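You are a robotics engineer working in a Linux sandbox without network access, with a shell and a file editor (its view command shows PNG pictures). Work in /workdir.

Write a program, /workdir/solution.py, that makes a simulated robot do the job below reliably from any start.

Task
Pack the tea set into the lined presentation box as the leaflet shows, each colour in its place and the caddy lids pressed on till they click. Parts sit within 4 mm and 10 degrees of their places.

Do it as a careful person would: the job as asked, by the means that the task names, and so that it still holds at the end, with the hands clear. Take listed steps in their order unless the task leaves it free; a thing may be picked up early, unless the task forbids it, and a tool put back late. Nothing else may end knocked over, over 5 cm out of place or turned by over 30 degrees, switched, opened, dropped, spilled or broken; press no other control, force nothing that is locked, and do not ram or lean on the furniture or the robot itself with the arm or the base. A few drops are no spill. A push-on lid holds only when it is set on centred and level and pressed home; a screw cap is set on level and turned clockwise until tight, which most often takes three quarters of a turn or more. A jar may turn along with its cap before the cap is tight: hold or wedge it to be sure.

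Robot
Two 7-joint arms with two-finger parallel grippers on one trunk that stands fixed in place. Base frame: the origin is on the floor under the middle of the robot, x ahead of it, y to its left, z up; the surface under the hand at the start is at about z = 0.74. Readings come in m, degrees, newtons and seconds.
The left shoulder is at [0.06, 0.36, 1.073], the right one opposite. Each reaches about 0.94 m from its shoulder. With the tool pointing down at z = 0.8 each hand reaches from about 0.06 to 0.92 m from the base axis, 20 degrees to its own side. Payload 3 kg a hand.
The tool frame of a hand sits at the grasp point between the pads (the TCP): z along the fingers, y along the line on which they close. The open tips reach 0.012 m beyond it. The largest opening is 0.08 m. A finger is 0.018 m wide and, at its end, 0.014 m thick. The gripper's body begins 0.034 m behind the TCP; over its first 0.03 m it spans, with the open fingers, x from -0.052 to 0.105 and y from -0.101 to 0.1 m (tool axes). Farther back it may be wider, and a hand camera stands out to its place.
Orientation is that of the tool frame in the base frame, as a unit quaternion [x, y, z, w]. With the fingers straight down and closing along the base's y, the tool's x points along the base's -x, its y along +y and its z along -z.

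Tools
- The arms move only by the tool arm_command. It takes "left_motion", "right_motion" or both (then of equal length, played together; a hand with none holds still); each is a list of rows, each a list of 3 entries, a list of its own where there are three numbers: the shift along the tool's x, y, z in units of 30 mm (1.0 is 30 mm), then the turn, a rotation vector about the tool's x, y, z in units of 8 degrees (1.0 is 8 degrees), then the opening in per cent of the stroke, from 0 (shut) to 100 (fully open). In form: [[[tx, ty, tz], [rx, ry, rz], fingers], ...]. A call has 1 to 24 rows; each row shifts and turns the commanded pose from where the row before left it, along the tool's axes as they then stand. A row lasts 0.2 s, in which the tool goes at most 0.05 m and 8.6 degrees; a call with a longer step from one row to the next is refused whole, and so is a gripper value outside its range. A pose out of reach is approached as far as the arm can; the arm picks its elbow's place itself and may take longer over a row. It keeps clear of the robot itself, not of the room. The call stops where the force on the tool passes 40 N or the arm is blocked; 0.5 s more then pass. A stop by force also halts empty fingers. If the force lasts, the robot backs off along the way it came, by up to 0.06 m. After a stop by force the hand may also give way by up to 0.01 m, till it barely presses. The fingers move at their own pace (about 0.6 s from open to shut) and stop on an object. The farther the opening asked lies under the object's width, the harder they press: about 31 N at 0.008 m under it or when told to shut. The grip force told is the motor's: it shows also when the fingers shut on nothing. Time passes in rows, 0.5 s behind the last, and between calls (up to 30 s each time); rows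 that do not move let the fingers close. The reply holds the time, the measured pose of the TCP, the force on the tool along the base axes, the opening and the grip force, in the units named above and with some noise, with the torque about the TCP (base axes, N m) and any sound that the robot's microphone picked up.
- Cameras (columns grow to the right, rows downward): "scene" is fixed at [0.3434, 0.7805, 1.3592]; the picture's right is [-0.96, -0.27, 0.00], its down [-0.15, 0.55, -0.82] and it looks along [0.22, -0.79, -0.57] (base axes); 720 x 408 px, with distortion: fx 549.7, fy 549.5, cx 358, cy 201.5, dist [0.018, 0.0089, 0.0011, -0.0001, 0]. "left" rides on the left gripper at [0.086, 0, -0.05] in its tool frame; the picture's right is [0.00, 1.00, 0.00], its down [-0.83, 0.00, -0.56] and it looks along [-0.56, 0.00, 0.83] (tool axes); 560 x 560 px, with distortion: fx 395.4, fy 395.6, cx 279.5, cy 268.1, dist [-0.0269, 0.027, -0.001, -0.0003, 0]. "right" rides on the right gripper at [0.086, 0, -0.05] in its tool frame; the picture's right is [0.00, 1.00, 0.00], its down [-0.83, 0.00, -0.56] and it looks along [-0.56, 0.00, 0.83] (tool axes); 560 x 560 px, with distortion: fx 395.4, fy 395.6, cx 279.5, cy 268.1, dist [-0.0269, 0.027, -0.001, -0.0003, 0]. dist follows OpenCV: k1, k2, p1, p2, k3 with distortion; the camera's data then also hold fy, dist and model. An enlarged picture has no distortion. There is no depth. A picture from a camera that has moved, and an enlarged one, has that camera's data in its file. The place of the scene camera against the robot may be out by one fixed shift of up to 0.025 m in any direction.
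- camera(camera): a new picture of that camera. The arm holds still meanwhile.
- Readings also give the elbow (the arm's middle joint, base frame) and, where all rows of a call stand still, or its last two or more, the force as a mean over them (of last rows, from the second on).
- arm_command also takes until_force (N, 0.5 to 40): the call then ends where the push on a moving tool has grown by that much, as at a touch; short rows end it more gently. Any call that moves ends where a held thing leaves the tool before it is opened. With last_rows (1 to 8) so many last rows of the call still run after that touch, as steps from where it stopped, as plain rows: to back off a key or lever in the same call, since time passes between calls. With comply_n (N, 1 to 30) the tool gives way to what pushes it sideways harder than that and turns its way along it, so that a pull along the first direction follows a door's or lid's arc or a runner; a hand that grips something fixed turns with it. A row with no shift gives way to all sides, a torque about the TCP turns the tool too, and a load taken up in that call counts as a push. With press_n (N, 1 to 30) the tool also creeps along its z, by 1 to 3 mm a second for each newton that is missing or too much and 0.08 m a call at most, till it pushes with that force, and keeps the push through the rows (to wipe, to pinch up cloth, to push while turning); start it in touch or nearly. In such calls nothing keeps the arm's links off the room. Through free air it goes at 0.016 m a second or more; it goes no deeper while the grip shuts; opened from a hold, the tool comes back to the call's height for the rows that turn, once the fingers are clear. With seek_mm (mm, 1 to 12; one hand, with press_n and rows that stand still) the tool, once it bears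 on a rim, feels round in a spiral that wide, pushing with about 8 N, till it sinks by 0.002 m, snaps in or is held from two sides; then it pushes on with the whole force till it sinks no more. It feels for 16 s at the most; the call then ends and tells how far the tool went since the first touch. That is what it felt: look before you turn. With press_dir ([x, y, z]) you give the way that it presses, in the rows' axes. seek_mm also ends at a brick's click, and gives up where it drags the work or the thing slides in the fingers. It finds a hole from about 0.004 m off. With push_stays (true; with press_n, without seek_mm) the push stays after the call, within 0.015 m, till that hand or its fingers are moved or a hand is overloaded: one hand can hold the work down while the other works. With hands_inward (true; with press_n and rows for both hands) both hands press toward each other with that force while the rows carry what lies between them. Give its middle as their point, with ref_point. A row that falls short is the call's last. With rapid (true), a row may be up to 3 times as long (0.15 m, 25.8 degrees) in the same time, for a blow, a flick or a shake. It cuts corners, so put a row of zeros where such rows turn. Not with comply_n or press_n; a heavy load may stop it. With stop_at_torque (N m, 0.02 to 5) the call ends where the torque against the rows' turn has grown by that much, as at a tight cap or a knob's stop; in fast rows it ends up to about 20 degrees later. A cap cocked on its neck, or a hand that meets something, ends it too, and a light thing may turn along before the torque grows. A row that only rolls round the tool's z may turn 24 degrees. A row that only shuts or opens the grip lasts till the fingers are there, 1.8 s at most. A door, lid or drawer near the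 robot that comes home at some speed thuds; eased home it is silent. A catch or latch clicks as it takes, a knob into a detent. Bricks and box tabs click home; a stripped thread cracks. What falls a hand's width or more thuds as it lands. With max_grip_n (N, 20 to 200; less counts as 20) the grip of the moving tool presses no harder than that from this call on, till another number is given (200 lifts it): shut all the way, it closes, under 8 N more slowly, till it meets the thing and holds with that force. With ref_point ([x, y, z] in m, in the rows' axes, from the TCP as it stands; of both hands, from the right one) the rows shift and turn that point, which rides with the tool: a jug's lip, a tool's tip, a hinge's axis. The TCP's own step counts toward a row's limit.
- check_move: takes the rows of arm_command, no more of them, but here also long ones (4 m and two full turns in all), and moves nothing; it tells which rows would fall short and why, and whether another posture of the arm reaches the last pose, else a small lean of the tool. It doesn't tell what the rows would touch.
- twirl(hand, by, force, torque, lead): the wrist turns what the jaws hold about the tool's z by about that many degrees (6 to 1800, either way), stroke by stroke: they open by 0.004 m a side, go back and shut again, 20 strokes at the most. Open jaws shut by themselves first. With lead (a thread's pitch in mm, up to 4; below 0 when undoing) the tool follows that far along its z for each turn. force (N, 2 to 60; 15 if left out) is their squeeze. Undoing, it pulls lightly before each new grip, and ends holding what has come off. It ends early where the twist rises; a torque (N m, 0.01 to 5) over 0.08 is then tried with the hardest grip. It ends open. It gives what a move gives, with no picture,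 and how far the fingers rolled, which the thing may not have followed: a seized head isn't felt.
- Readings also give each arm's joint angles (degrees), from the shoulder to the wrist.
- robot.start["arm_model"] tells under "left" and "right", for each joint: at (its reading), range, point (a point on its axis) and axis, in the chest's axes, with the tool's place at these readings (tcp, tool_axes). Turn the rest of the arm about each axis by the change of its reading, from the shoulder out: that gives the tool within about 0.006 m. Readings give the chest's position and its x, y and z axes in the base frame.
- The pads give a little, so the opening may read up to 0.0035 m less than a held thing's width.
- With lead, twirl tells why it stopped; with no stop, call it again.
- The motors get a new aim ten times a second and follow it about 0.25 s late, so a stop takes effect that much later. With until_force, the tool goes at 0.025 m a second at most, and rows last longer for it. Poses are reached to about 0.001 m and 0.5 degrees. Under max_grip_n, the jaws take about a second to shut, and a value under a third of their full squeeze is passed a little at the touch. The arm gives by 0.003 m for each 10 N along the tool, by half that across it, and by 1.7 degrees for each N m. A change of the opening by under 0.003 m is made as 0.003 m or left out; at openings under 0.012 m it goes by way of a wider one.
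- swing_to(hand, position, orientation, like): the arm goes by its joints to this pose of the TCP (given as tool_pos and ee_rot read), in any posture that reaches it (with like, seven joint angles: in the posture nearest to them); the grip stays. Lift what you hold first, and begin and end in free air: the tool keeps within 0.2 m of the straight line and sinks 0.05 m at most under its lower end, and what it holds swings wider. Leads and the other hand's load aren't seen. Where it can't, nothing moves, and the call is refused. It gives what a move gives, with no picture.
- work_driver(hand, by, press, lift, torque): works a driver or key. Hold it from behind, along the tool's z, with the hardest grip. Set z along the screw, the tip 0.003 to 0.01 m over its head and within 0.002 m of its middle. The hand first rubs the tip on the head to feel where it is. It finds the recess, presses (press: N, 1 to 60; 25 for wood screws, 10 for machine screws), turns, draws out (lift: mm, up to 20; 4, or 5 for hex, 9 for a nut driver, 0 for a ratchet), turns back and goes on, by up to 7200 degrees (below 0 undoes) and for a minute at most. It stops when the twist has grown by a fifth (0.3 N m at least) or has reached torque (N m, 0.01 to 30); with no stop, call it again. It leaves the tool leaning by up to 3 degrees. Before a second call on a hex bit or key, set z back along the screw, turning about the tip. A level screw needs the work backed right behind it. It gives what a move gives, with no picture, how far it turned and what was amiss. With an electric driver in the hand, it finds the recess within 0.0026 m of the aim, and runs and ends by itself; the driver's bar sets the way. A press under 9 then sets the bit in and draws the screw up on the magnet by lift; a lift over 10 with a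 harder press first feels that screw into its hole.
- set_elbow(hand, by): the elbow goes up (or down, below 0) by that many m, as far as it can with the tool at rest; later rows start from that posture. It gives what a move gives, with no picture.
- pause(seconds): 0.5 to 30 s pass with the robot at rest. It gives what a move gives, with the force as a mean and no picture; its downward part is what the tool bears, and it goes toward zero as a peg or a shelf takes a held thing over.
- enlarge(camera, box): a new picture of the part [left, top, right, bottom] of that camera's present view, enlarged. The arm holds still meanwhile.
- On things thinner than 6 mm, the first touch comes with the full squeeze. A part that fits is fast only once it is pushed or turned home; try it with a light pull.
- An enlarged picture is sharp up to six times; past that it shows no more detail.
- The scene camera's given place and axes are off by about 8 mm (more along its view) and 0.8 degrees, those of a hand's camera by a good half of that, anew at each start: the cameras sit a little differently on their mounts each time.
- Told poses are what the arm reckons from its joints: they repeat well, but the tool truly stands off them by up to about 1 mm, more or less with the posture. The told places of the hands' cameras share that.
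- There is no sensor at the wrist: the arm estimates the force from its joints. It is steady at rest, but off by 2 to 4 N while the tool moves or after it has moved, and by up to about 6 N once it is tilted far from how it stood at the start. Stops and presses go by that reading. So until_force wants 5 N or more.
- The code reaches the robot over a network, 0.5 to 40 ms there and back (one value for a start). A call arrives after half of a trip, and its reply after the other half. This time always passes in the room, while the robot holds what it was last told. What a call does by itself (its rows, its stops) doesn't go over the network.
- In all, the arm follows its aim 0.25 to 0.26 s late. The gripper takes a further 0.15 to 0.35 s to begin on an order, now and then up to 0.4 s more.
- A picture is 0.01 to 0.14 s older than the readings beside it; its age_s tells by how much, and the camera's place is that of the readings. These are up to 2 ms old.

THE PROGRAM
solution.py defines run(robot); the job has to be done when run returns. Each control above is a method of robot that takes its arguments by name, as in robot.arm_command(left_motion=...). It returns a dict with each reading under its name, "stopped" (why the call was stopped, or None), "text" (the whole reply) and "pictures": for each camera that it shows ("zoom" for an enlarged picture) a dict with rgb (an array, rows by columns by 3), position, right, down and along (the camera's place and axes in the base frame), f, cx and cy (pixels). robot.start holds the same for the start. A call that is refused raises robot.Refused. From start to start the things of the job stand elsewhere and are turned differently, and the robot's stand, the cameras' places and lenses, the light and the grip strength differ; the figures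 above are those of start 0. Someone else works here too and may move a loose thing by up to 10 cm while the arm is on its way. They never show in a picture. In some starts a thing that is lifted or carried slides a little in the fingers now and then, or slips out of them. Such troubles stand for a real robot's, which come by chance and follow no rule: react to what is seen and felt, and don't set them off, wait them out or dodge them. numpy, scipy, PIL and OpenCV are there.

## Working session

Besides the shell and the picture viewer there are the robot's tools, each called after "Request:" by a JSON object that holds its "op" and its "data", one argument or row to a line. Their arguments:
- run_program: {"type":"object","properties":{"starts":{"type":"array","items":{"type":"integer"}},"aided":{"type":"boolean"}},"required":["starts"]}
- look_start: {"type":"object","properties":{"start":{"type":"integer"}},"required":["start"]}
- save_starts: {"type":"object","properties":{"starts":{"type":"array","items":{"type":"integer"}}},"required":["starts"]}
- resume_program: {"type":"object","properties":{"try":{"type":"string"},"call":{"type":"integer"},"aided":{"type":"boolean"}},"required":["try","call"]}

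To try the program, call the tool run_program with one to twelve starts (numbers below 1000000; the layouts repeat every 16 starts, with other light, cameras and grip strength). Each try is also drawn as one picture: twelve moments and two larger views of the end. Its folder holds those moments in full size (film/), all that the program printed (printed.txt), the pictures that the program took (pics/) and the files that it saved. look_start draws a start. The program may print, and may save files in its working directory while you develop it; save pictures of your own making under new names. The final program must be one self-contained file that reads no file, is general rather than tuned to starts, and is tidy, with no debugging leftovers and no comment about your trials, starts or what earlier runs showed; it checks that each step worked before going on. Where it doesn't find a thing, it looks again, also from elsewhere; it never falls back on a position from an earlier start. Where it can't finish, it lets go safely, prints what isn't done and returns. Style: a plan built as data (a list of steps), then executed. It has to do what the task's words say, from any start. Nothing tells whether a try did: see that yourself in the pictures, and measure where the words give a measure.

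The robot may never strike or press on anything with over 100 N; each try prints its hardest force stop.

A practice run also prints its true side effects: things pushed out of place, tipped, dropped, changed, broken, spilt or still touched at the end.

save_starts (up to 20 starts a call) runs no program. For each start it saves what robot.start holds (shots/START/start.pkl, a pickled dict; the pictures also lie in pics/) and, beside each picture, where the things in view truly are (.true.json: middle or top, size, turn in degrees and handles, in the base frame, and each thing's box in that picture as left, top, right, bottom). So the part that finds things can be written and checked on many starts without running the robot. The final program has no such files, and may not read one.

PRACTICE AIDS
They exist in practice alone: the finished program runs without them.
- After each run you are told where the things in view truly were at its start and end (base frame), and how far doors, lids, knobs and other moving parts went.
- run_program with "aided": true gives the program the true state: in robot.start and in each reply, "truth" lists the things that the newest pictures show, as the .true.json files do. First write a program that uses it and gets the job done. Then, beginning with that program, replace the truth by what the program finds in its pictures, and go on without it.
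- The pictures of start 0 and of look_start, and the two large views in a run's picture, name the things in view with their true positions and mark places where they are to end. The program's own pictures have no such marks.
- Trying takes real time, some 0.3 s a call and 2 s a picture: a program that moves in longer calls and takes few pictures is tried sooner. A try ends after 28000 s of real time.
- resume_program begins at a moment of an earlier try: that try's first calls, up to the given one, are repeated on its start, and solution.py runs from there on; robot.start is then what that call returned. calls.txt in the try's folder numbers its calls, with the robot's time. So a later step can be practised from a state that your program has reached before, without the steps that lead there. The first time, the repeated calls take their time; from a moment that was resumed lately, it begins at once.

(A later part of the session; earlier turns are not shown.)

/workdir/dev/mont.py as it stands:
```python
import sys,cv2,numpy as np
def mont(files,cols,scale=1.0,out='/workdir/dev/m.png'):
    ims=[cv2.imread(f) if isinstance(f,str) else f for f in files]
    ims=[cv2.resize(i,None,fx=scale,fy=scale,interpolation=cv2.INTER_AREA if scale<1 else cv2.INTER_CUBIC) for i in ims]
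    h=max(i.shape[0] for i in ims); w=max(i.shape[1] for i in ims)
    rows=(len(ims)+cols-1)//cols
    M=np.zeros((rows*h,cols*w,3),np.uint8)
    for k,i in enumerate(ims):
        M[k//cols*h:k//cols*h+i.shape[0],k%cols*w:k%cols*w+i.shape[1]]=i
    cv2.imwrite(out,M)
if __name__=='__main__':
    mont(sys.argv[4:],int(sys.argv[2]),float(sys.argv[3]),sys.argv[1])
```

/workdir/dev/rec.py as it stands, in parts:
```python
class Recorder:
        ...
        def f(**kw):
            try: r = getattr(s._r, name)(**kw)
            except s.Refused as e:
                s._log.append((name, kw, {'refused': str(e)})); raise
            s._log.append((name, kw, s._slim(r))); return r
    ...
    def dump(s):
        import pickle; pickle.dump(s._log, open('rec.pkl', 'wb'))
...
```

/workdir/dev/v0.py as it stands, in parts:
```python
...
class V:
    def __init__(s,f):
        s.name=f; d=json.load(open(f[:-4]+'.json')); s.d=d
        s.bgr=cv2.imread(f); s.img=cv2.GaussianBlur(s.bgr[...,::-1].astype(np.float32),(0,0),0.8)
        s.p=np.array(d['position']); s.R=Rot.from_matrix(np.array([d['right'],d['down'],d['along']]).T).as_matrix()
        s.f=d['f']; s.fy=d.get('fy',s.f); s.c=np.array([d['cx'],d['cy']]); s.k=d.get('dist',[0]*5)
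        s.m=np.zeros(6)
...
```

View /workdir/dev/a.png

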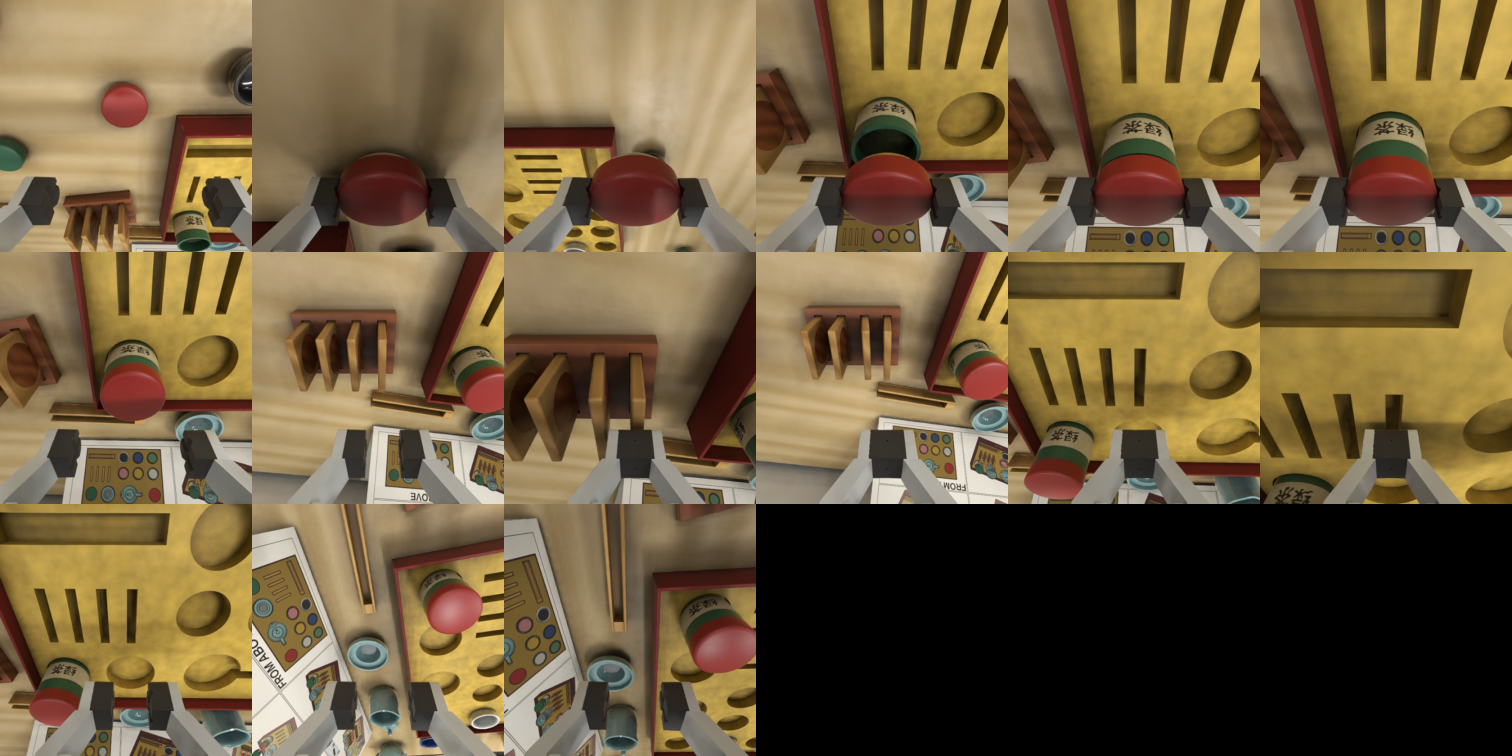

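```bash
cd /workdir
mkdir -p src; cat > src/20_vision.py <<'E'
# ---------------------------------------------------------------------------
# Pictures
# ---------------------------------------------------------------------------

class View:
    """One picture of a hand camera, free of distortion, with the hand's state at that time."""

    def __init__(self, picture, eye, tool, width):
        self.eye, self.tool, self.width = eye, tool, width
        self.lens = np.array([[picture["f"], 0, picture["cx"] - 0.5],
                              [0, picture.get("fy", picture["f"]), picture["cy"] - 0.5], [0, 0, 1]])
        self.size = picture["rgb"].shape[1::-1]
        grid = cv2.initUndistortRectifyMap(self.lens, np.array(picture.get("dist", [0.0] * 5), float),
                                           None, self.lens, self.size, cv2.CV_32FC1)
        smooth = cv2.GaussianBlur(picture["rgb"].astype(np.float32), (0, 0), 0.7)
        self.image = cv2.remap(smooth, *grid, cv2.INTER_CUBIC, borderMode=cv2.BORDER_REPLICATE).clip(0, 255)
        axes = np.array([picture["right"], picture["down"], picture["along"]], float).T
        self.told = frame(Rotation.from_matrix(axes).as_matrix(), picture["position"])
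        self.place()

    def place(self):
        """Apply the camera's mounting correction and blank out the fingers."""
        self.pose = self.told @ self.eye.mount
        self.origin = self.pose[:3, 3]
        self.matrix = self.lens @ inverse(self.pose)[:3]
        self.open = np.zeros(self.size[::-1], np.uint8)
        self.open[4:-4, 4:-4] = 1
        for box in finger_boxes(self.width):
            self.blank(apply(self.tool, corners(box, self.eye.slack)))

    def blank(self, points):
        """Ignore the part of the picture that these points' hull covers."""
        pixels = self.project(points).clip(-4000, 4000).round().astype(np.int32)
        cv2.fillConvexPoly(self.open, cv2.convexHull(pixels), 0)

    def project(self, points):
        q = points @ self.matrix[:, :3].T + self.matrix[:, 3]
        return q[..., :2] / np.maximum(q[..., 2:], 1e-4)

    def shows(self, pixels):
        u, v = (np.clip(pixels[..., k], 0, self.size[k] - 1).round().astype(int) for k in (0, 1))
        return self.open[v, u] > 0

    def sample(self, pixels):
        grid = pixels.astype(np.float32).reshape(len(pixels), -1, 2)
        values = cv2.remap(self.image, grid, None, cv2.INTER_LINEAR, borderMode=cv2.BORDER_REPLICATE)
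        return values.reshape(*pixels.shape[:-1], 3)

    def flatten(self, chart, height):
        """The picture laid onto a level plane, and where on it the picture is of use."""
        plane = np.array([[0, chart.cell, chart.low[0]], [chart.cell, 0, chart.low[1]], [0, 0, height], [0, 0, 1]])
        warp, size = self.matrix @ plane, chart.shape[::-1]
        flat = cv2.warpPerspective(self.image, warp, size, flags=cv2.INTER_LINEAR | cv2.WARP_INVERSE_MAP)
        seen = cv2.warpPerspective(self.open, warp, size, flags=cv2.INTER_NEAREST | cv2.WARP_INVERSE_MAP)
        rows, columns = np.ogrid[:size[1], :size[0]]
        ahead = warp[2, 0] * columns + warp[2, 1] * rows + warp[2, 2] > 0.03
        return flat, (cv2.erode(seen, np.ones((3, 3))) > 0) & ahead


class Eye:
    """What is known of one hand camera: how it sits on its mount, and how it renders the table."""

    def __init__(self):
        self.mount = np.eye(4)
        self.slack = 8 * MM
        self.wood = None


class Chart:
    """A grid over a part of the table; rows run along x, columns along y."""

    def __init__(self, low, high, cell):
        self.low, self.cell = np.array(low, float), cell
        self.shape = tuple(int(n) + 1 for n in (np.array(high) - self.low) / cell)

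    def places(self, rows, columns):
        return self.low + self.cell * np.stack([rows, columns], -1)


class Edges:
    """How strongly a picture changes across a predicted outline, on either side of it."""
    STEP = 0.5

    def __init__(self, view, points, tangents, reach):
        pixels = view.project(points)
        along = unit(view.project(points + 1e-4 * tangents) - pixels)
        across = along[:, ::-1] * [1, -1]
        keep = view.shows(pixels) & view.shows(pixels + 3 * across) & view.shows(pixels - 3 * across)
        self.view, self.points, self.pixels, self.across = view, points[keep], pixels[keep], across[keep]
        self.middle = int(reach / self.STEP)
        self.offsets = np.arange(-self.middle, self.middle + 1) * self.STEP
        self.strength = np.zeros((0, len(self.offsets)))
        if keep.any():
            steps = np.arange(-self.middle - 1, self.middle + 2) * self.STEP
            line = self.pixels[:, None] + steps[:, None] * self.across[:, None]
            colours = sum(view.sample(line + k * along[keep, None]) for k in (-1.2, 0, 1.2)) / 3
            self.strength = np.linalg.norm(colours[:, 2:] - colours[:, :-2], axis=2)
            self.strength /= colours.mean((1, 2))[:, None] + 60

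    def slopes(self, twists, pivot):
        """Pixels across the outline for a unit of each twist about the pivot."""
        shifts = twists[:, None, :3] + np.cross(twists[:, None, 3:], self.points - pivot)
        return ((self.view.project(self.points + 1e-5 * shifts) - self.pixels) * self.across).sum(2).T / 1e-5

    def support(self, offsets):
        """Mean evidence of an edge for each column of trial offsets."""
        index = (offsets / self.STEP + self.middle).round().clip(0, 2 * self.middle).astype(int)
        evidence = self.strength / (self.strength + 0.03 + 0.5 * self.strength.max(1, keepdims=True, initial=0))
        return np.take_along_axis(evidence, index, 1).sum(0)

    def nearest(self, spread):
        """Offset of the likeliest edge at each point, and the trust in it."""
        g = self.strength
        peak = np.zeros_like(g)
        peak[:, 1:-1] = g[:, 1:-1] * (g[:, 1:-1] >= g[:, :-2]) * (g[:, 1:-1] > g[:, 2:])
        best = (peak * np.exp(-0.5 * (self.offsets / spread) ** 2)).argmax(1).clip(1, g.shape[1] - 2)
        rows = np.arange(len(g))
        before, at, after = g[rows, best - 1], g[rows, best], g[rows, best + 1]
        fine = np.clip(0.5 * (before - after) / np.minimum(before - 2 * at + after, -1e-9), -1, 1)
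        found = peak[rows, best] ** 2
        return self.offsets[best] + self.STEP * fine, found / (found + 0.022 ** 2)


def outlines(shape, pose, views, reach, floor):
    """The edge evidence round a shape's outline in each view that shows some of it."""
    found = []
    for view in views:
        if np.abs(view.project(pose[:3, 3]) / view.size - 0.5).max() > 0.5 + 1.5 * shape.span / np.linalg.norm(
                view.origin - pose[:3, 3]):
            continue
        points, tangents = shape.outline(apply(inverse(pose), view.origin))
        points, tangents = apply(pose, points), tangents @ pose[:3, :3].T
        above = points[:, 2] > floor
        pixels = reach * view.lens[0, 0] / np.linalg.norm(view.origin - pose[:3, 3])
        edges = Edges(view, points[above], tangents[above], 4 + min(pixels, 60))
        if len(edges.points) >= 8:
            edges.share = len(edges.points) / above.sum()
            found.append(edges)
    return found


Match = namedtuple("Match", "pose score seen")


def fit(shape, pose, views, freedom, pivot=None, floor=0.0):
    """Move a shape till its outline lies on the pictures' edges.

    freedom holds the twists by which the pose may be off, each as large as it is likely to get.
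    The match tells which share of the outline found an edge, and how many whole outlines were in view.
    """
    freedom = np.array(freedom, float)
    pivot = pose[:3, 3] if pivot is None else pivot
    reach = np.linalg.norm(freedom[:, :3], axis=1).max() + shape.span * np.linalg.norm(freedom[:, 3:], axis=1).max()
    groups = outlines(shape, pose, views, 1.2 * reach, floor)
    if not groups:
        return Match(pose, 0.0, 0.0)
    slopes = [edges.slopes(freedom, pivot) for edges in groups]
    effect = np.sqrt((np.vstack(slopes) ** 2).mean(0))
    counts = np.ceil(np.minimum(effect / 0.6, (4000 ** (1 / len(freedom)) - 1) / 2)).astype(int)
    trials = np.stack(np.meshgrid(*[np.arange(-n, n + 1) / max(n, 1) for n in counts])).reshape(len(freedom), -1)
    support = sum(edges.support(slope @ trials) for edges, slope in zip(groups, slopes))
    amounts = trials[:, (support * (1 - 0.04 * (trials ** 2).sum(0))).argmax()]
    for spread in (2.0, 1.5, 1.0, None):
        moved = twisted(pose, amounts @ freedom, pivot)
        groups = outlines(shape, moved, views, 0, floor)
        if not groups:
            return Match(pose, 0.0, 0.0)
        offsets, trust = np.hstack([edges.nearest(spread or 1.0) for edges in groups])
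        if spread is None:
            return Match(moved, float((trust * np.exp(-(offsets / 1.5) ** 4)).mean()), sum(e.share for e in groups))
        slope = np.vstack([edges.slopes(freedom, pivot) for edges in groups])
        amounts = amounts + robust_step(slope, offsets, trust, 0.5 * spread, amounts)


def robust_step(slope, offsets, trust, scale, amounts):
    """Least squares that discounts outliers and holds the amounts near zero where the edges say little."""
    step = np.zeros(slope.shape[1])
    for _ in range(5):
        weight = trust / (1 + ((offsets - slope @ step) / scale) ** 2)
        step = np.linalg.solve(slope.T @ (slope * weight[:, None]) + 2 * np.eye(len(step)),
                               slope.T @ (weight * offsets) - 2 * amounts)
    return step


def on_table(shift, turn=0.0):
    """The freedom of a thing that stands on a level surface."""
    twists = [[shift, 0, 0, 0, 0, 0], [0, shift, 0, 0, 0, 0]]
    return twists + [[0, 0, 0, 0, 0, np.radians(turn)]] if turn else twists


def edge_field(views, chart, height):
    """Direction (as a doubled angle) and clearness of the edges on which the views agree at this height."""
    total, weights = np.zeros(chart.shape, np.complex64), np.full(chart.shape, 0.25, np.float32)
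    for view in views:
        flat, seen = view.flatten(chart, height)
        flat = np.log(flat + 40)
        gx, gy = cv2.Sobel(flat, -1, 0, 1, scale=1 / 8), cv2.Sobel(flat, -1, 1, 0, scale=1 / 8)
        xx, yy, xy = (cv2.transform(product, np.ones((1, 3))) for product in (gx * gx, gy * gy, gx * gy))
        total += seen * (xx - yy + 2j * xy) / (xx + yy + 0.05 ** 2)
        weights += seen
    return total / weights


def propose(shape, field, chart, foot, count, yaws):
    """The poses at which the shape's level edges agree best with an edge field."""
    points, tangents = shape.plan
    half = int(np.hypot(points[:, 0], points[:, 1]).max() / chart.cell) + 3
    best, turns = np.full(chart.shape, -1, np.float32), np.zeros(chart.shape)
    parts = np.ascontiguousarray(field.real), np.ascontiguousarray(field.imag)
    for yaw in yaws:
        turn = level(0, 0, 0, yaw)
        rows, columns = (apply(turn, points)[:, :2] / chart.cell).round().astype(int).T + half
        direction = -unit(apply(turn, tangents)[:, :2]).dot([1, 1j]) ** 2
        response = 0
        for part, weights in zip(parts, (direction.real, direction.imag)):
            kernel = np.zeros((2 * half + 1,) * 2, np.float32)
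            np.add.at(kernel, (rows, columns), weights / len(weights))
            response = response + cv2.filter2D(part, -1, kernel, borderType=cv2.BORDER_CONSTANT)
        turns[response > best] = yaw
        best = np.maximum(best, response)
    rows, columns = np.nonzero((best == cv2.dilate(best, np.ones((11, 11)))) & (best > 0.1))
    order = np.argsort(-best[rows, columns])[:count]
    return [level(*chart.places(rows[k], columns[k]), foot, turns[rows[k], columns[k]]) for k in order]


def calibrate(views, box, pose):
    """Find how one camera sits on its mount, and the box's pose, from the box's edges in several views."""
    eye = views[0].eye
    sizes = np.diag([8 * MM] * 3 + [0.02] * 3)
    moves = np.diag([0.02, 0.02, 0.01, 0, 0, 0.1])[[0, 1, 2, 5]]
    amounts = np.zeros(10)
    for spread in (8, 6, 4, 3, 2, 1.5, 1, 1):
        moved, slopes, found = twisted(pose, amounts[6:] @ moves, pose[:3, 3]), [], []
        for edges in outlines(box, moved, views, 3 * spread * MM, 0.0):
            axes = edges.view.pose[:3, :3]
            twists = np.hstack([sizes[:, :3] @ axes.T, sizes[:, 3:] @ axes.T])
            slopes.append(np.hstack([-edges.slopes(twists, edges.view.origin), edges.slopes(moves, moved[:3, 3])]))
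            found.append(edges.nearest(spread))
        if not found:
            return Match(pose, 0.0, 0.0)
        offsets, trust = np.hstack(found)
        amounts += robust_step(np.vstack(slopes), offsets, trust, 0.4 * spread, amounts)
        eye.mount, eye.slack = twisted(np.eye(4), amounts[:6] @ sizes, np.zeros(3)), 1.5 * MM
        for view in views:
            view.place()
    return fit(box, twisted(pose, amounts[6:] @ moves, pose[:3, 3]), views, on_table(MM, 0.3))


E
cat > src/00_head.py <<'E'
"""Packs the tea set into its lined presentation box, step by step as the leaflet shows."""

import itertools
from collections import namedtuple

import cv2
import numpy as np
from scipy.spatial.transform import Rotation

MM = 0.001
UP = np.array([0.0, 0.0, 1.0])
DOWN = np.diag([-1.0, 1.0, -1.0])       # the tool with its fingers down, closing along the base's y


# ---------------------------------------------------------------------------
# Geometry: poses are 4 x 4 matrices, angles are in degrees
# ---------------------------------------------------------------------------

def unit(vectors):
    return vectors / np.maximum(np.linalg.norm(vectors, axis=-1, keepdims=True), 1e-12)


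def wrap(angle):
    return (angle + 180) % 360 - 180


def frame(rotation, position):
    rotation, position = np.asarray(rotation, float), np.asarray(position, float)
    pose = np.zeros(np.broadcast_shapes(rotation.shape[:-2], position.shape[:-1]) + (4, 4))
    pose[..., :3, :3], pose[..., :3, 3], pose[..., 3, 3] = rotation, position, 1
    return pose


def turn_matrix(vectors):
    """Rotation matrices of rotation vectors that are given in degrees."""
    vectors = np.asarray(vectors, float)
    return Rotation.from_rotvec(np.radians(vectors.reshape(-1, 3))).as_matrix().reshape(vectors.shape + (3,))


def level(x, y, z, yaw=0.0):
    return frame(turn_matrix(np.multiply.outer(yaw, UP)), [x, y, z])


def inverse(pose):
    back = np.swapaxes(pose[..., :3, :3], -1, -2)
    return frame(back, -(back @ pose[..., :3, 3:])[..., 0])


def apply(pose, points):
    return points @ pose[:3, :3].T + pose[:3, 3]


def twisted(pose, twist, pivot):
    """The pose shifted by twist[:3] and turned about the pivot by twist[3:] (radians)."""
    turn = Rotation.from_rotvec(twist[3:]).as_matrix()
    return frame(turn, pivot + twist[:3] - turn @ pivot) @ pose


def raised(pose, height):
    return frame(np.eye(3), np.multiply.outer(height, UP)) @ pose


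def yaw_of(pose):
    return np.degrees(np.arctan2(pose[..., 1, 0], pose[..., 0, 0]))


def lean_of(pose):
    return np.degrees(np.arccos(np.clip(pose[..., 2, 2], -1, 1)))


def attitude(angles):
    """The tool's rotation for (yaw, pitch, roll); a positive pitch swings the fingers away from the camera."""
    yaw, pitch, roll = np.moveaxis(np.asarray(angles, float), -1, 0)
    return turn_matrix(np.multiply.outer(yaw, UP)) @ turn_matrix(np.stack([roll, -pitch, 0 * yaw], -1)) @ DOWN


def angles_of(rotation):
    """The inverse of attitude(), with the yaw between -180 and 180."""
    turn = rotation @ DOWN
    yaw = np.degrees(np.arctan2(turn[..., 1, 0] - turn[..., 0, 1], turn[..., 0, 0] + turn[..., 1, 1]))
    swing = turn_matrix(np.multiply.outer(-yaw, UP)) @ turn
    swing = np.degrees(Rotation.from_matrix(swing.reshape(-1, 3, 3)).as_rotvec()).reshape(yaw.shape + (3,))
    return np.stack([yaw, -swing[..., 1], swing[..., 0]], -1)


def corners(box, margin=0.0):
    """The eight corners of a box that is given as (lowest corner, highest corner)."""
    return np.array(list(itertools.product(*zip(box[0] - margin, box[1] + margin))))


def finger_boxes(width):
    """Both fingers at this opening, as boxes in the tool's frame."""
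    one = np.array([[[-9, 0, -8], [9, 14.5, 12]], [[-10, 1, -15], [10, 20, -8]], [[-11, 6, -34], [11, 27, -15]]]) * MM
    one[:, :, 1] += width / 2
    other = one.copy()
    other[:, :, 1] = -one[:, ::-1, 1]
    return np.vstack([one, other])


E
cd dev; python - <<'E'
from mont import mont
import glob,pickle
L=pickle.load(open('../runs/005_start6/log.pkl','rb'))
print([(i,l[0]) for i,l in enumerate(L)])
print(len(glob.glob('../runs/004_start0/pics/*.png')))
mont([l[2]['rgb'][...,::-1].copy() for l in L[8:44]],9,0.32,'a.png')
E
```

```text
[(0, 'box'), (1, 'box'), (2, 'box'), (3, 'box'), (4, 'box'), (5, 'box'), (6, 'box'), (7, 'box'), (8, 'box'), (9, 'r'), (10, 'r'), (11, 'caddy'), (12, 'lid'), (13, 'tongs'), (14, 'r'), (15, 'strainer'), (16, 'strainer'), (17, 'box'), (18, 'box'), (19, 'box'), (20, 'box'), (21, 'box'), (22, 'box'), (23, 'box'), (24, 'box'), (25, 'box'), (26, 'l'), (27, 'pot'), (28, 'potlid'), (29, 'pitcher'), (30, 'cup'), (31, 'l'), (32, 'pot'), (33, 'potlid'), (34, 'pitcher'), (35, 'cup'), (36, 'l'), (37, 'pot'), (38, 'potlid'), (39, 'pitcher'), (40, 'cup'), (41, 'l'), (42, 'pot'), (43, 'potlid'), (44, 'pitcher'), (45, 'fingers'), (46, 'fingers'), (47, 'fingers'), (48, 'fingers')]
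69
```

View /workdir/dev/a.png

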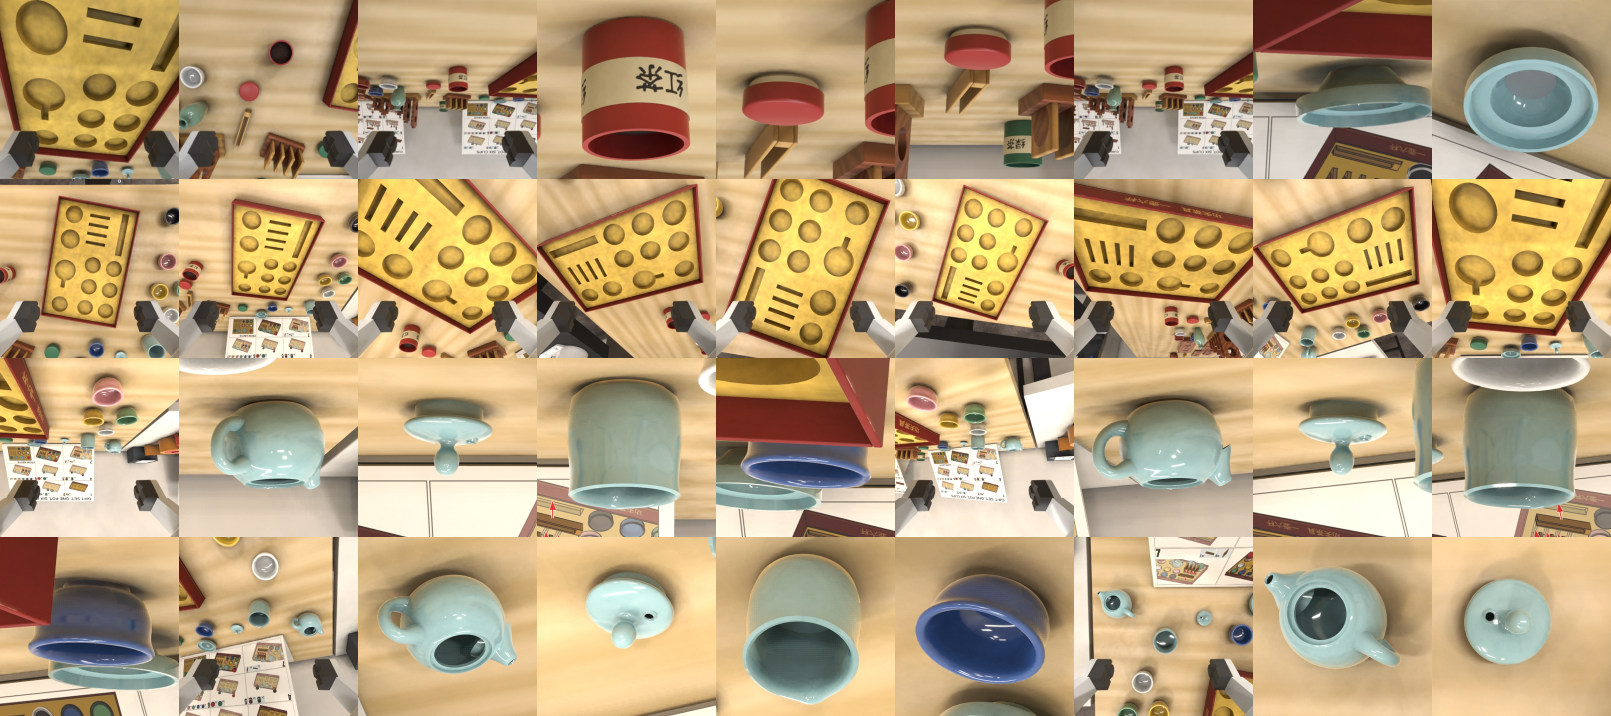

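```bash
cd /workdir; cat dev/prof.py | head -30; cat > src/10_shapes.py <<'E'
# ---------------------------------------------------------------------------
# Shapes: outline(eye) gives the edges that a camera sees, plan those that are searched for from above,
# and skin the points that the hand has to keep off. A shape's origin is the middle of its foot.
# ---------------------------------------------------------------------------

def ring(radius, height, count, centre=(0, 0)):
    """Points and tangents round a level circle."""
    angle = np.arange(count) * 2 * np.pi / count
    cos, sin = np.cos(angle), np.sin(angle)
    return np.c_[centre[0] + radius * cos, centre[1] + radius * sin, np.full(count, height)], np.c_[-sin, cos, 0 * cos]


def line(start, end, spacing):
    """Points and tangents along a straight edge, short of its ends."""
    start, end = np.array(start, float), np.array(end, float)
    count = max(3, round(np.linalg.norm(end - start) / spacing))
    return start + np.outer((np.arange(count) + 1) / (count + 1), end - start), np.tile(unit(end - start), (count, 1))


def oblong(x, y, length, width, height, spacing):
    ends = [(x + i * length / 2, y + j * width / 2, height) for i, j in ((-1, -1), (1, -1), (1, 1), (-1, 1))]
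    return joined(line(ends[k - 1], ends[k], spacing) for k in range(4))


def joined(curves):
    return tuple(np.vstack(column) for column in zip(*curves))


def resampled(path, spacing):
    """A polyline's own points, and more between them so that no gap is wider than the spacing."""
    pieces = [np.linspace(a, b, int(np.linalg.norm(b - a) / spacing) + 1, endpoint=False)
              for a, b in zip(path, path[1:])]
    return np.vstack(pieces + [path[-1]])


def block_skin(low, high, spacing=4 * MM):
    """Points on the top and sides of a block."""
    axes = [np.linspace(a, b, int((b - a) / spacing) + 2) for a, b in zip(low, high)]
    grid = np.stack(np.meshgrid(*axes), -1).reshape(-1, 3)
    return grid[(grid[:, :2] == low[:2]).any(1) | (grid == high).any(1)]


class Round:
    """A turned part: its outer profile as (radius, height), the inner circles that show from above,
    and any tubes that stand out from it, as (x, height, radius). All in mm."""

    def __init__(self, profile, circles, rim, tubes=()):
        self.profile = resampled(np.array(profile) * MM, 3 * MM)
        self.rings = np.vstack([ring(r, z, 72)[0] for r, z in np.array(profile) * MM])
        self.circles = [ring(r * MM, z * MM, 40) for r, z in circles]
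        self.tubes = [resampled(np.array(tube) * MM, 2.5 * MM) for tube in tubes]
        self.plan = joined(ring(r * MM, rim[0] * MM, 60) for r in rim[1:])
        self.radius, self.height = self.profile.max(0)
        skin = [ring(r, z, int(r / (0.6 * MM)) + 1)[0] for r, z in self.profile]
        for tube in self.tubes:
            skin += [np.c_[tube[:, 0], 0 * tube[:, 0], tube[:, 1]] + np.outer(tube[:, 2], way)
                     for way in np.vstack([np.eye(3), -np.eye(3)])]
        self.skin = np.vstack(skin)
        self.span = np.hypot(self.skin[:, 0], self.skin[:, 1]).max()

    def inside(self, points):
        """How far points lie within the outer profile."""
        radius = np.interp(points[..., 2], *self.profile.T[::-1], left=0, right=0)
        return radius - np.hypot(points[..., 0], points[..., 1])

    def outline(self, eye):
        curves = [self.silhouette(eye)] + [self.tube_sides(tube, eye) for tube in self.tubes]
        return joined(curves + (self.circles if eye[2] > self.height else []))

    def silhouette(self, eye):
        ahead = unit(self.height / 2 * UP - eye)
        right = unit(np.cross(ahead, [0.1, 0.9, 0.4]))
        rays = self.rings - eye
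        flat = rays @ np.c_[right, np.cross(ahead, right)] / (rays @ ahead)[:, None]
        hull = cv2.convexHull(flat.astype(np.float32), returnPoints=False)[:, 0]
        hull = np.r_[hull, hull[0]]
        arc = np.r_[0, np.linalg.norm(np.diff(flat[hull], axis=0), axis=1).cumsum()]
        marks = (np.arange(72) + 0.5) * arc[-1] / 72
        after = np.searchsorted(arc, marks)
        start, end = self.rings[hull[after - 1]], self.rings[hull[after]]
        points = start + (end - start) * ((marks - arc[after - 1]) / (arc[after] - arc[after - 1]))[:, None]
        real = (self.inside(points) > -0.25 * MM) | (np.abs(end - start)[:, 2] < MM)
        return points[real], unit(end - start)[real]

    def tube_sides(self, tube, eye):
        middle = np.c_[tube[:, 0], 0 * tube[:, 0], tube[:, 1]]
        along = unit(np.gradient(middle, axis=0))
        side = tube[:, 2:] * unit(np.cross(along, eye - middle))
        points, along = np.vstack([middle + side, middle - side]), np.vstack([along, along])
        sight = points[:, None] + unit(eye - points)[:, None] * np.arange(0, 80, 4)[:, None] * MM
        clear = (self.inside(sight) < 0).all(1)
        return points[clear], along[clear]


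class Angular:
    """A part with straight edges: a block (length, width, height) and level edges on top of it."""

    def __init__(self, size, marks=(), spacing=3):
        half = np.array(size) * [0.5, 0.5, 1] * MM
        low, high = half * [-1, -1, 0], half
        self.height, self.span, self.skin = high[2], np.hypot(*high[:2]), block_skin(low, high)
        self.marks = [oblong(*np.array(mark) * MM, spacing * MM) for mark in marks]
        self.plan = joined([oblong(0, 0, *np.array(size) * MM, spacing * MM)] + self.marks)
        self.edges = []
        for a, b in itertools.combinations(corners((low, high)), 2):
            if (a != b).sum() == 1:
                faces = np.diag(np.where(a == high, 1.0, -1.0))[a == b]
                self.edges.append((a, faces, line(a, b, spacing * MM)))

    def outline(self, eye):
        facing = [edge for corner, faces, edge in self.edges if (faces @ unit(eye - corner)).max() > 0.03]
        return joined(facing + (self.marks if eye[2] > self.height else []))


class Case:
    """The presentation box. Its x runs along the long side and its y toward the back."""
    LINING, FLOOR = 24 * MM, 10 * MM
    HOLES = [(-131, 64, 23.9), (-28, 64, 30.4), (62, 64, 26.9), (131, 64, 23.9)] + [
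        (x, y, 23.1) for y in (-12, -74) for x in (-128, -64, 0)]
    SLOTS = [(x, -8, 8.45, 55.9) for x in (62, 87, 112, 137)] + [(98, -78, 118, 18.9)]

    def __init__(self):
        self.half, self.height, self.span = np.array([168, 111]) * MM, 38 * MM, 202 * MM
        self.plan = joined([ring(r * MM, self.LINING, 36, (x * MM, y * MM)) for x, y, r in self.HOLES]
                           + [oblong(*np.array(slot) * MM, self.LINING, 5 * MM) for slot in self.SLOTS])
        walls = block_skin(np.r_[-self.half, 0], np.r_[self.half, self.height])
        walls = walls[(np.abs(walls[:, :2]) == self.half).any(1)]
        inner = walls[walls[:, 2] > self.LINING] * np.r_[1 - 3 * MM / self.half, 1]
        lining = block_skin(np.r_[-self.half, self.LINING], np.r_[self.half, self.LINING], 6 * MM)
        self.skin = np.vstack([walls, inner, np.unique(lining, axis=0)])

    def outline(self, eye):
        points, tangents = self.plan
        at_wall = points + (eye - points) * (self.height - self.LINING) / (eye[2] - self.LINING)
        clear = (np.abs(at_wall[:, :2]) < self.half - 4 * MM).all(1)
        return points[clear], tangents[clear]


BOX = Case()
CUP = Round([(13, 0), (13.3, 2.5), (17.5, 5.5), (20.7, 11), (22.2, 17), (22.8, 23), (23.8, 24.8), (24, 25.8),
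             (23.5, 26.9), (22.2, 27.5)], [(20.2, 26)], rim=(26, 24, 20.2))
CADDY = Round([(22.3, 0), (23, 0.7), (23, 49.6), (22.6, 50)], [(20.3, 50)], rim=(50, 23, 20.3))
CADDY_LID = Round([(19.7, 0), (19.7, 6), (23.2, 6.01), (23.2, 16.3), (22, 17.5), (0, 17.6)], [], rim=(15, 23.2))
PITCHER = Round([(20, 0), (23.5, 3), (25.2, 8), (25.5, 15), (24.8, 28), (23.9, 40), (24.7, 47), (24, 48)],
                [(21.8, 47.5)], rim=(48, 24.7, 21.8))
STRAINER = Round([(12.5, 0), (20, 11.4), (29, 11.5), (29, 19.5), (28.5, 20)], [(26.8, 20), (17.5, 15.5)],
                 rim=(19, 29, 26.8, 17.5))
POT_LID = Round([(13.5, 0), (13.5, 6), (17, 6.3), (17.4, 7.7), (16, 9.3), (10, 12), (3.2, 13.5), (3, 17), (4.5, 19.5),
                 (4.8, 21.5), (4.3, 24.5), (2.5, 26.5), (0, 27)], [], rim=(8, 17.4))
TEAPOT = Round([(20, 0), (21, 2.5), (26, 7), (29.7, 14), (31.4, 25), (30.3, 33), (27, 40), (21.5, 46), (19.7, 49),
                (19, 50)], [(15, 46.5)], rim=(47, 19.5, 15),
               tubes=[[(-30, 39, 4), (-37, 40.5, 4), (-43, 38.5, 4), (-47.3, 33, 4), (-48.5, 26, 4), (-46, 19, 4),
                       (-40.5, 13.5, 4), (-33, 11, 4), (-29, 11, 4)], [(30, 33, 7), (33, 42, 5), (34, 49, 3.7)]])
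SCOOP = Angular((114, 16, 20), [(5, 0, 104, 11, 20)])
COASTER = Angular((7, 54, 54))


E
cat > dev/ov.py <<'E'
import sys,glob,pickle,json,cv2,numpy as np
SRC='/workdir/src/'
def load(upto='99'):
    g={}
    exec(compile(''.join(open(f).read() for f in sorted(glob.glob(SRC+'*.py')) if f.split('/')[-1][:2]<=upto),'all','exec'),g); return g
def mkview(G,h,p,last,eye):
    from scipy.spatial.transform import Rotation as Rot
    tool=G['frame'](Rot.from_quat(last[h+'_ee_rot']).as_matrix(),last[h+'_tool_pos'])
    v=G['View'](p,eye,tool,last[h+'_grip_width']); v.hand=h; return v
def draw(G,v,items,scale=1,crop=None,col=(0,0,255)):
    im=cv2.resize(v.image.astype(np.uint8)[...,::-1],None,fx=scale,fy=scale,interpolation=cv2.INTER_CUBIC)
    for sh,pose in items:
        P,T=sh.outline(G['apply'](G['inverse'](pose),v.origin))
        for u in (v.project(G['apply'](pose,P))+0.5)*scale-0.5:
            if np.abs(u).max()<5000: cv2.circle(im,(int(u[0]*16),int(u[1]*16)),14,col,-1,cv2.LINE_AA,4)
    if crop is not None:
        c=(v.project(items[0][1][:3,3]+[0,0,items[0][0].height/2])*scale).astype(int); im=cv2.getRectSubPix(im,(crop,crop),(float(c[0]),float(c[1])))
    return im
E
cat > dev/t1.py <<'E'
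from ov import *; from mont import mont
G=load('20'); globals().update(G)
L=pickle.load(open('../runs/005_start6/log.pkl','rb'))
eyes={h:Eye() for h in('left','right')}; V=[mkview(G,l[1],l[2],l[3],eyes[l[1]]) for l in L]
import time
for h in eyes:
    t=time.time(); m=calibrate([v for v,l in zip(V,L) if l[0]=='box' and l[1]==h],BOX,level(0.517,-0.061,0.74,170)); print(h,m.pose[:3,3],yaw_of(m.pose),m.score,m.seen,eyes[h].mount[:3,3],time.time()-t)
for v in V: v.place()
T={}
for l in L:
    for t in l[4] or []: T[(t['name'],tuple(t['centre']))]=t
for t in T.values(): print(t['name'],t['centre'],t['yaw'])
pickle.dump(list(T.values()),open('T6.pkl','wb'))
E
cd dev; python t1.py
```

```text
from v0 import *
from mont import mont
import pickle
L=pickle.load(open('../runs/005_start6/log.pkl','rb')); cal=pickle.load(open('cal6.pkl','rb'))
def vw(i):
    v=fromlog(L[i][2]); v.m=cal[L[i][1]][:6]
    if v.f>500: v.c=v.c-0.5+0.5*v.f/395.4
    return v
def side(i,c,half,ztop,S=10):
    v=vw(i); p,_=v.cam(); d=np.array(c)-p[:2]; d/=np.linalg.norm(d); e=np.array([d[1],-d[0],0])
    a=np.arange(-half*S,half*S)/S/1e3; z=np.arange(ztop*S,-6*S,-1)/S/1e3
    P=np.array([*c,0.74])+a[None,:,None]*e+z[:,None,None]*np.array([0,0,1])
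    im=np.clip(v.sample(v.proj(P)),0,255).astype(np.uint8)[...,::-1].copy(); o=im.copy()
    for k in range(-half//5*5,half+1,5):
        cv2.line(o,((k+half)*S,0),((k+half)*S,9999),(255,0,0) if k%10==0 else (0,0,0),1)
        if k%10==0: cv2.putText(im,str(k),((k+half)*S,12),0,0.45,(0,0,255))
    for k in range(0,ztop,5):
        cv2.line(o,(0,(ztop-k)*S),(9999,(ztop-k)*S),(255,0,0) if k%10==0 else (0,0,0),1)
        if k%10==0: cv2.putText(im,str(k),(0,(ztop-k)*S),0,0.45,(0,0,255))
    return cv2.addWeighted(im,0.7,o,0.3,0)
if __name__=='__main__':
    v=vw(9); lid=v.hit([[560-342,560-273]],0.757)[0]; print(lid)
    ims=[side(32,[0.847+0.0076*np.cos(.96),0.235+0.0076*np.sin(.96)],56,56,8),side(33,[0.818,0.042],22,32,14),side(35,[0.78,-0.038],27,36,12),side(34,[0.77,0.134],30,56,8),side(15,[0.85,-0.09],33,28,12),side(12,lid[:2],28,26,12)]
    H=max(i.shape[0] for i in ims); pad=lambda i:np.pad(i,((0,H-i.shape[0]),(0,4),(0,0)))
    r=[np.hstack([pad(i) for i in ims[k:k+2]]) for k in(0,2,4)]; W=max(i.shape[1] for i in r)
    cv2.imwrite('a.png',np.vstack([np.pad(i,((0,0),(0,W-i.shape[1]),(0,0))) for i in r]))
left [ 0.51796529 -0.06059413  0.73992663] 169.5463723253269 0.9889235947195076 8.517045454545455 [ 0.00213669  0.00227185 -0.00453176] 0.750805139541626
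right [ 0.51704846 -0.06038118  0.7399987 ] 169.63454641316588 0.9842678015367287 8.52840909090909 [-0.00087131 -0.00120635  0.00729272] 0.7395725250244141
lined presentation box [0.517, -0.061, 0.759] 170.0
tasting cup [0.673, 0.186, 0.754] 179.0
tasting cup [0.599, 0.149, 0.754] -173.0
tasting cup [0.51, 0.169, 0.754] 5.0
tasting cup [0.593, 0.221, 0.754] 165.0
tasting cup [0.78, -0.038, 0.754] -92.0
tasting cup [0.383, 0.176, 0.754] 37.0
little teapot [0.847, 0.235, 0.765] 55.0
little teapot lid [0.818, 0.042, 0.754] 76.0
sharing pitcher [0.77, 0.134, 0.764] -12.0
tea strainer [0.85, -0.09, 0.75] 90.0
sample caddy [0.545, -0.308, 0.765] 124.0
sample caddy [0.931, -0.358, 0.765] 51.0
cup coaster [0.814, -0.262, 0.772] -112.0
cup coaster [0.805, -0.286, 0.772] -112.0
cup coaster [0.796, -0.309, 0.772] -112.0
cup coaster [0.787, -0.332, 0.772] -112.0
bamboo tea scoop [0.736, -0.401, 0.75] -19.0
```

```bash
cd /workdir/dev; cat > t2.py <<'E'
from ov import *; from mont import mont
G=load('20'); globals().update(G)
L=pickle.load(open('../runs/005_start6/log.pkl','rb'))
for l in L:
    p=l[2]
    if 'dist' not in p: k=p['f']/395.4; p['cx']+=0.0; 
eyes={h:Eye() for h in('left','right')}; V=[mkview(G,l[1],l[2],l[3],eyes[l[1]]) for l in L]
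for h in eyes: calibrate([v for v,l in zip(V,L) if l[0]=='box' and l[1]==h],BOX,level(0.517,-0.061,0.74,170))
for v in V: v.place()
a=np.radians(55)
items=[(TEAPOT,level(0.847+.007*np.cos(a),0.235+.007*np.sin(a),0.74,55),[27,32,37,42]),(POT_LID,level(0.818,0.042,.74,76),[33,38]),(PITCHER,level(0.77,0.134,.74),[34,39]),(CUP,level(0.78,-0.038,.74),[35,40]),(STRAINER,level(.85,-.09,.74),[15,16]),(CADDY,level(.545,-.308,.74),[11]),(CADDY_LID,level(.638,-.392,.74),[12]),(SCOOP,level(.736,-.401,.74,-19),[13])]
ims=[]
v=V[9]
for sh,pose,idx in items:
    if sh is CADDY_LID: pose=fit(sh,pose,[V[9],V[10]],on_table(0.025)).pose
    for i in idx:
        m=fit(sh,pose,[V[i]],on_table(1.5*MM,3 if sh in(TEAPOT,SCOOP) else 0)+[[0,0,0.5*MM,0,0,0]]); print(i,np.round((m.pose-pose)[:3,3]*1e3,1),np.round(m.pose[:3,3],3),round(m.score,2)); ims.append(draw(G,V[i],[(sh,m.pose)],0.72))
mont(ims,4,1,'a.png')
E
python t2.py
```

```text
27 [0.3 0.  0.4] [0.851 0.241 0.74 ] 0.37
32 [ 2.5 -0.2  0.4] [0.853 0.24  0.74 ] 0.4
37 [ 1.  -0.5  0.5] [0.852 0.24  0.741] 0.5
42 [ 0.3 -0.5  0.4] [0.851 0.24  0.74 ] 0.52
33 [-0.   0.8 -0.3] [0.818 0.043 0.74 ] 0.72
38 [0.5 0.1 0.2] [0.819 0.042 0.74 ] 0.65
34 [0.8 0.6 0.5] [0.771 0.135 0.741] 0.5
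39 [ 0.9 -0.   0.1] [0.771 0.134 0.74 ] 0.51
35 [ 0.4  1.4 -0.5] [ 0.78  -0.037  0.74 ] 0.59
40 [ 0.8  0.5 -0.1] [ 0.781 -0.038  0.74 ] 0.67
15 [-0.3 -0.   0.4] [ 0.85 -0.09  0.74] 0.52
16 [ 1.8  1.1 -0.1] [ 0.852 -0.089  0.74 ] 0.54
11 [-1.  -0.6  0.9] [ 0.544 -0.309  0.741] 0.79
12 [ 1.4  0.2 -0. ] [ 0.633 -0.378  0.74 ] 0.65
13 [ 1.   0.4 -0.1] [ 0.737 -0.401  0.74 ] 0.62
```

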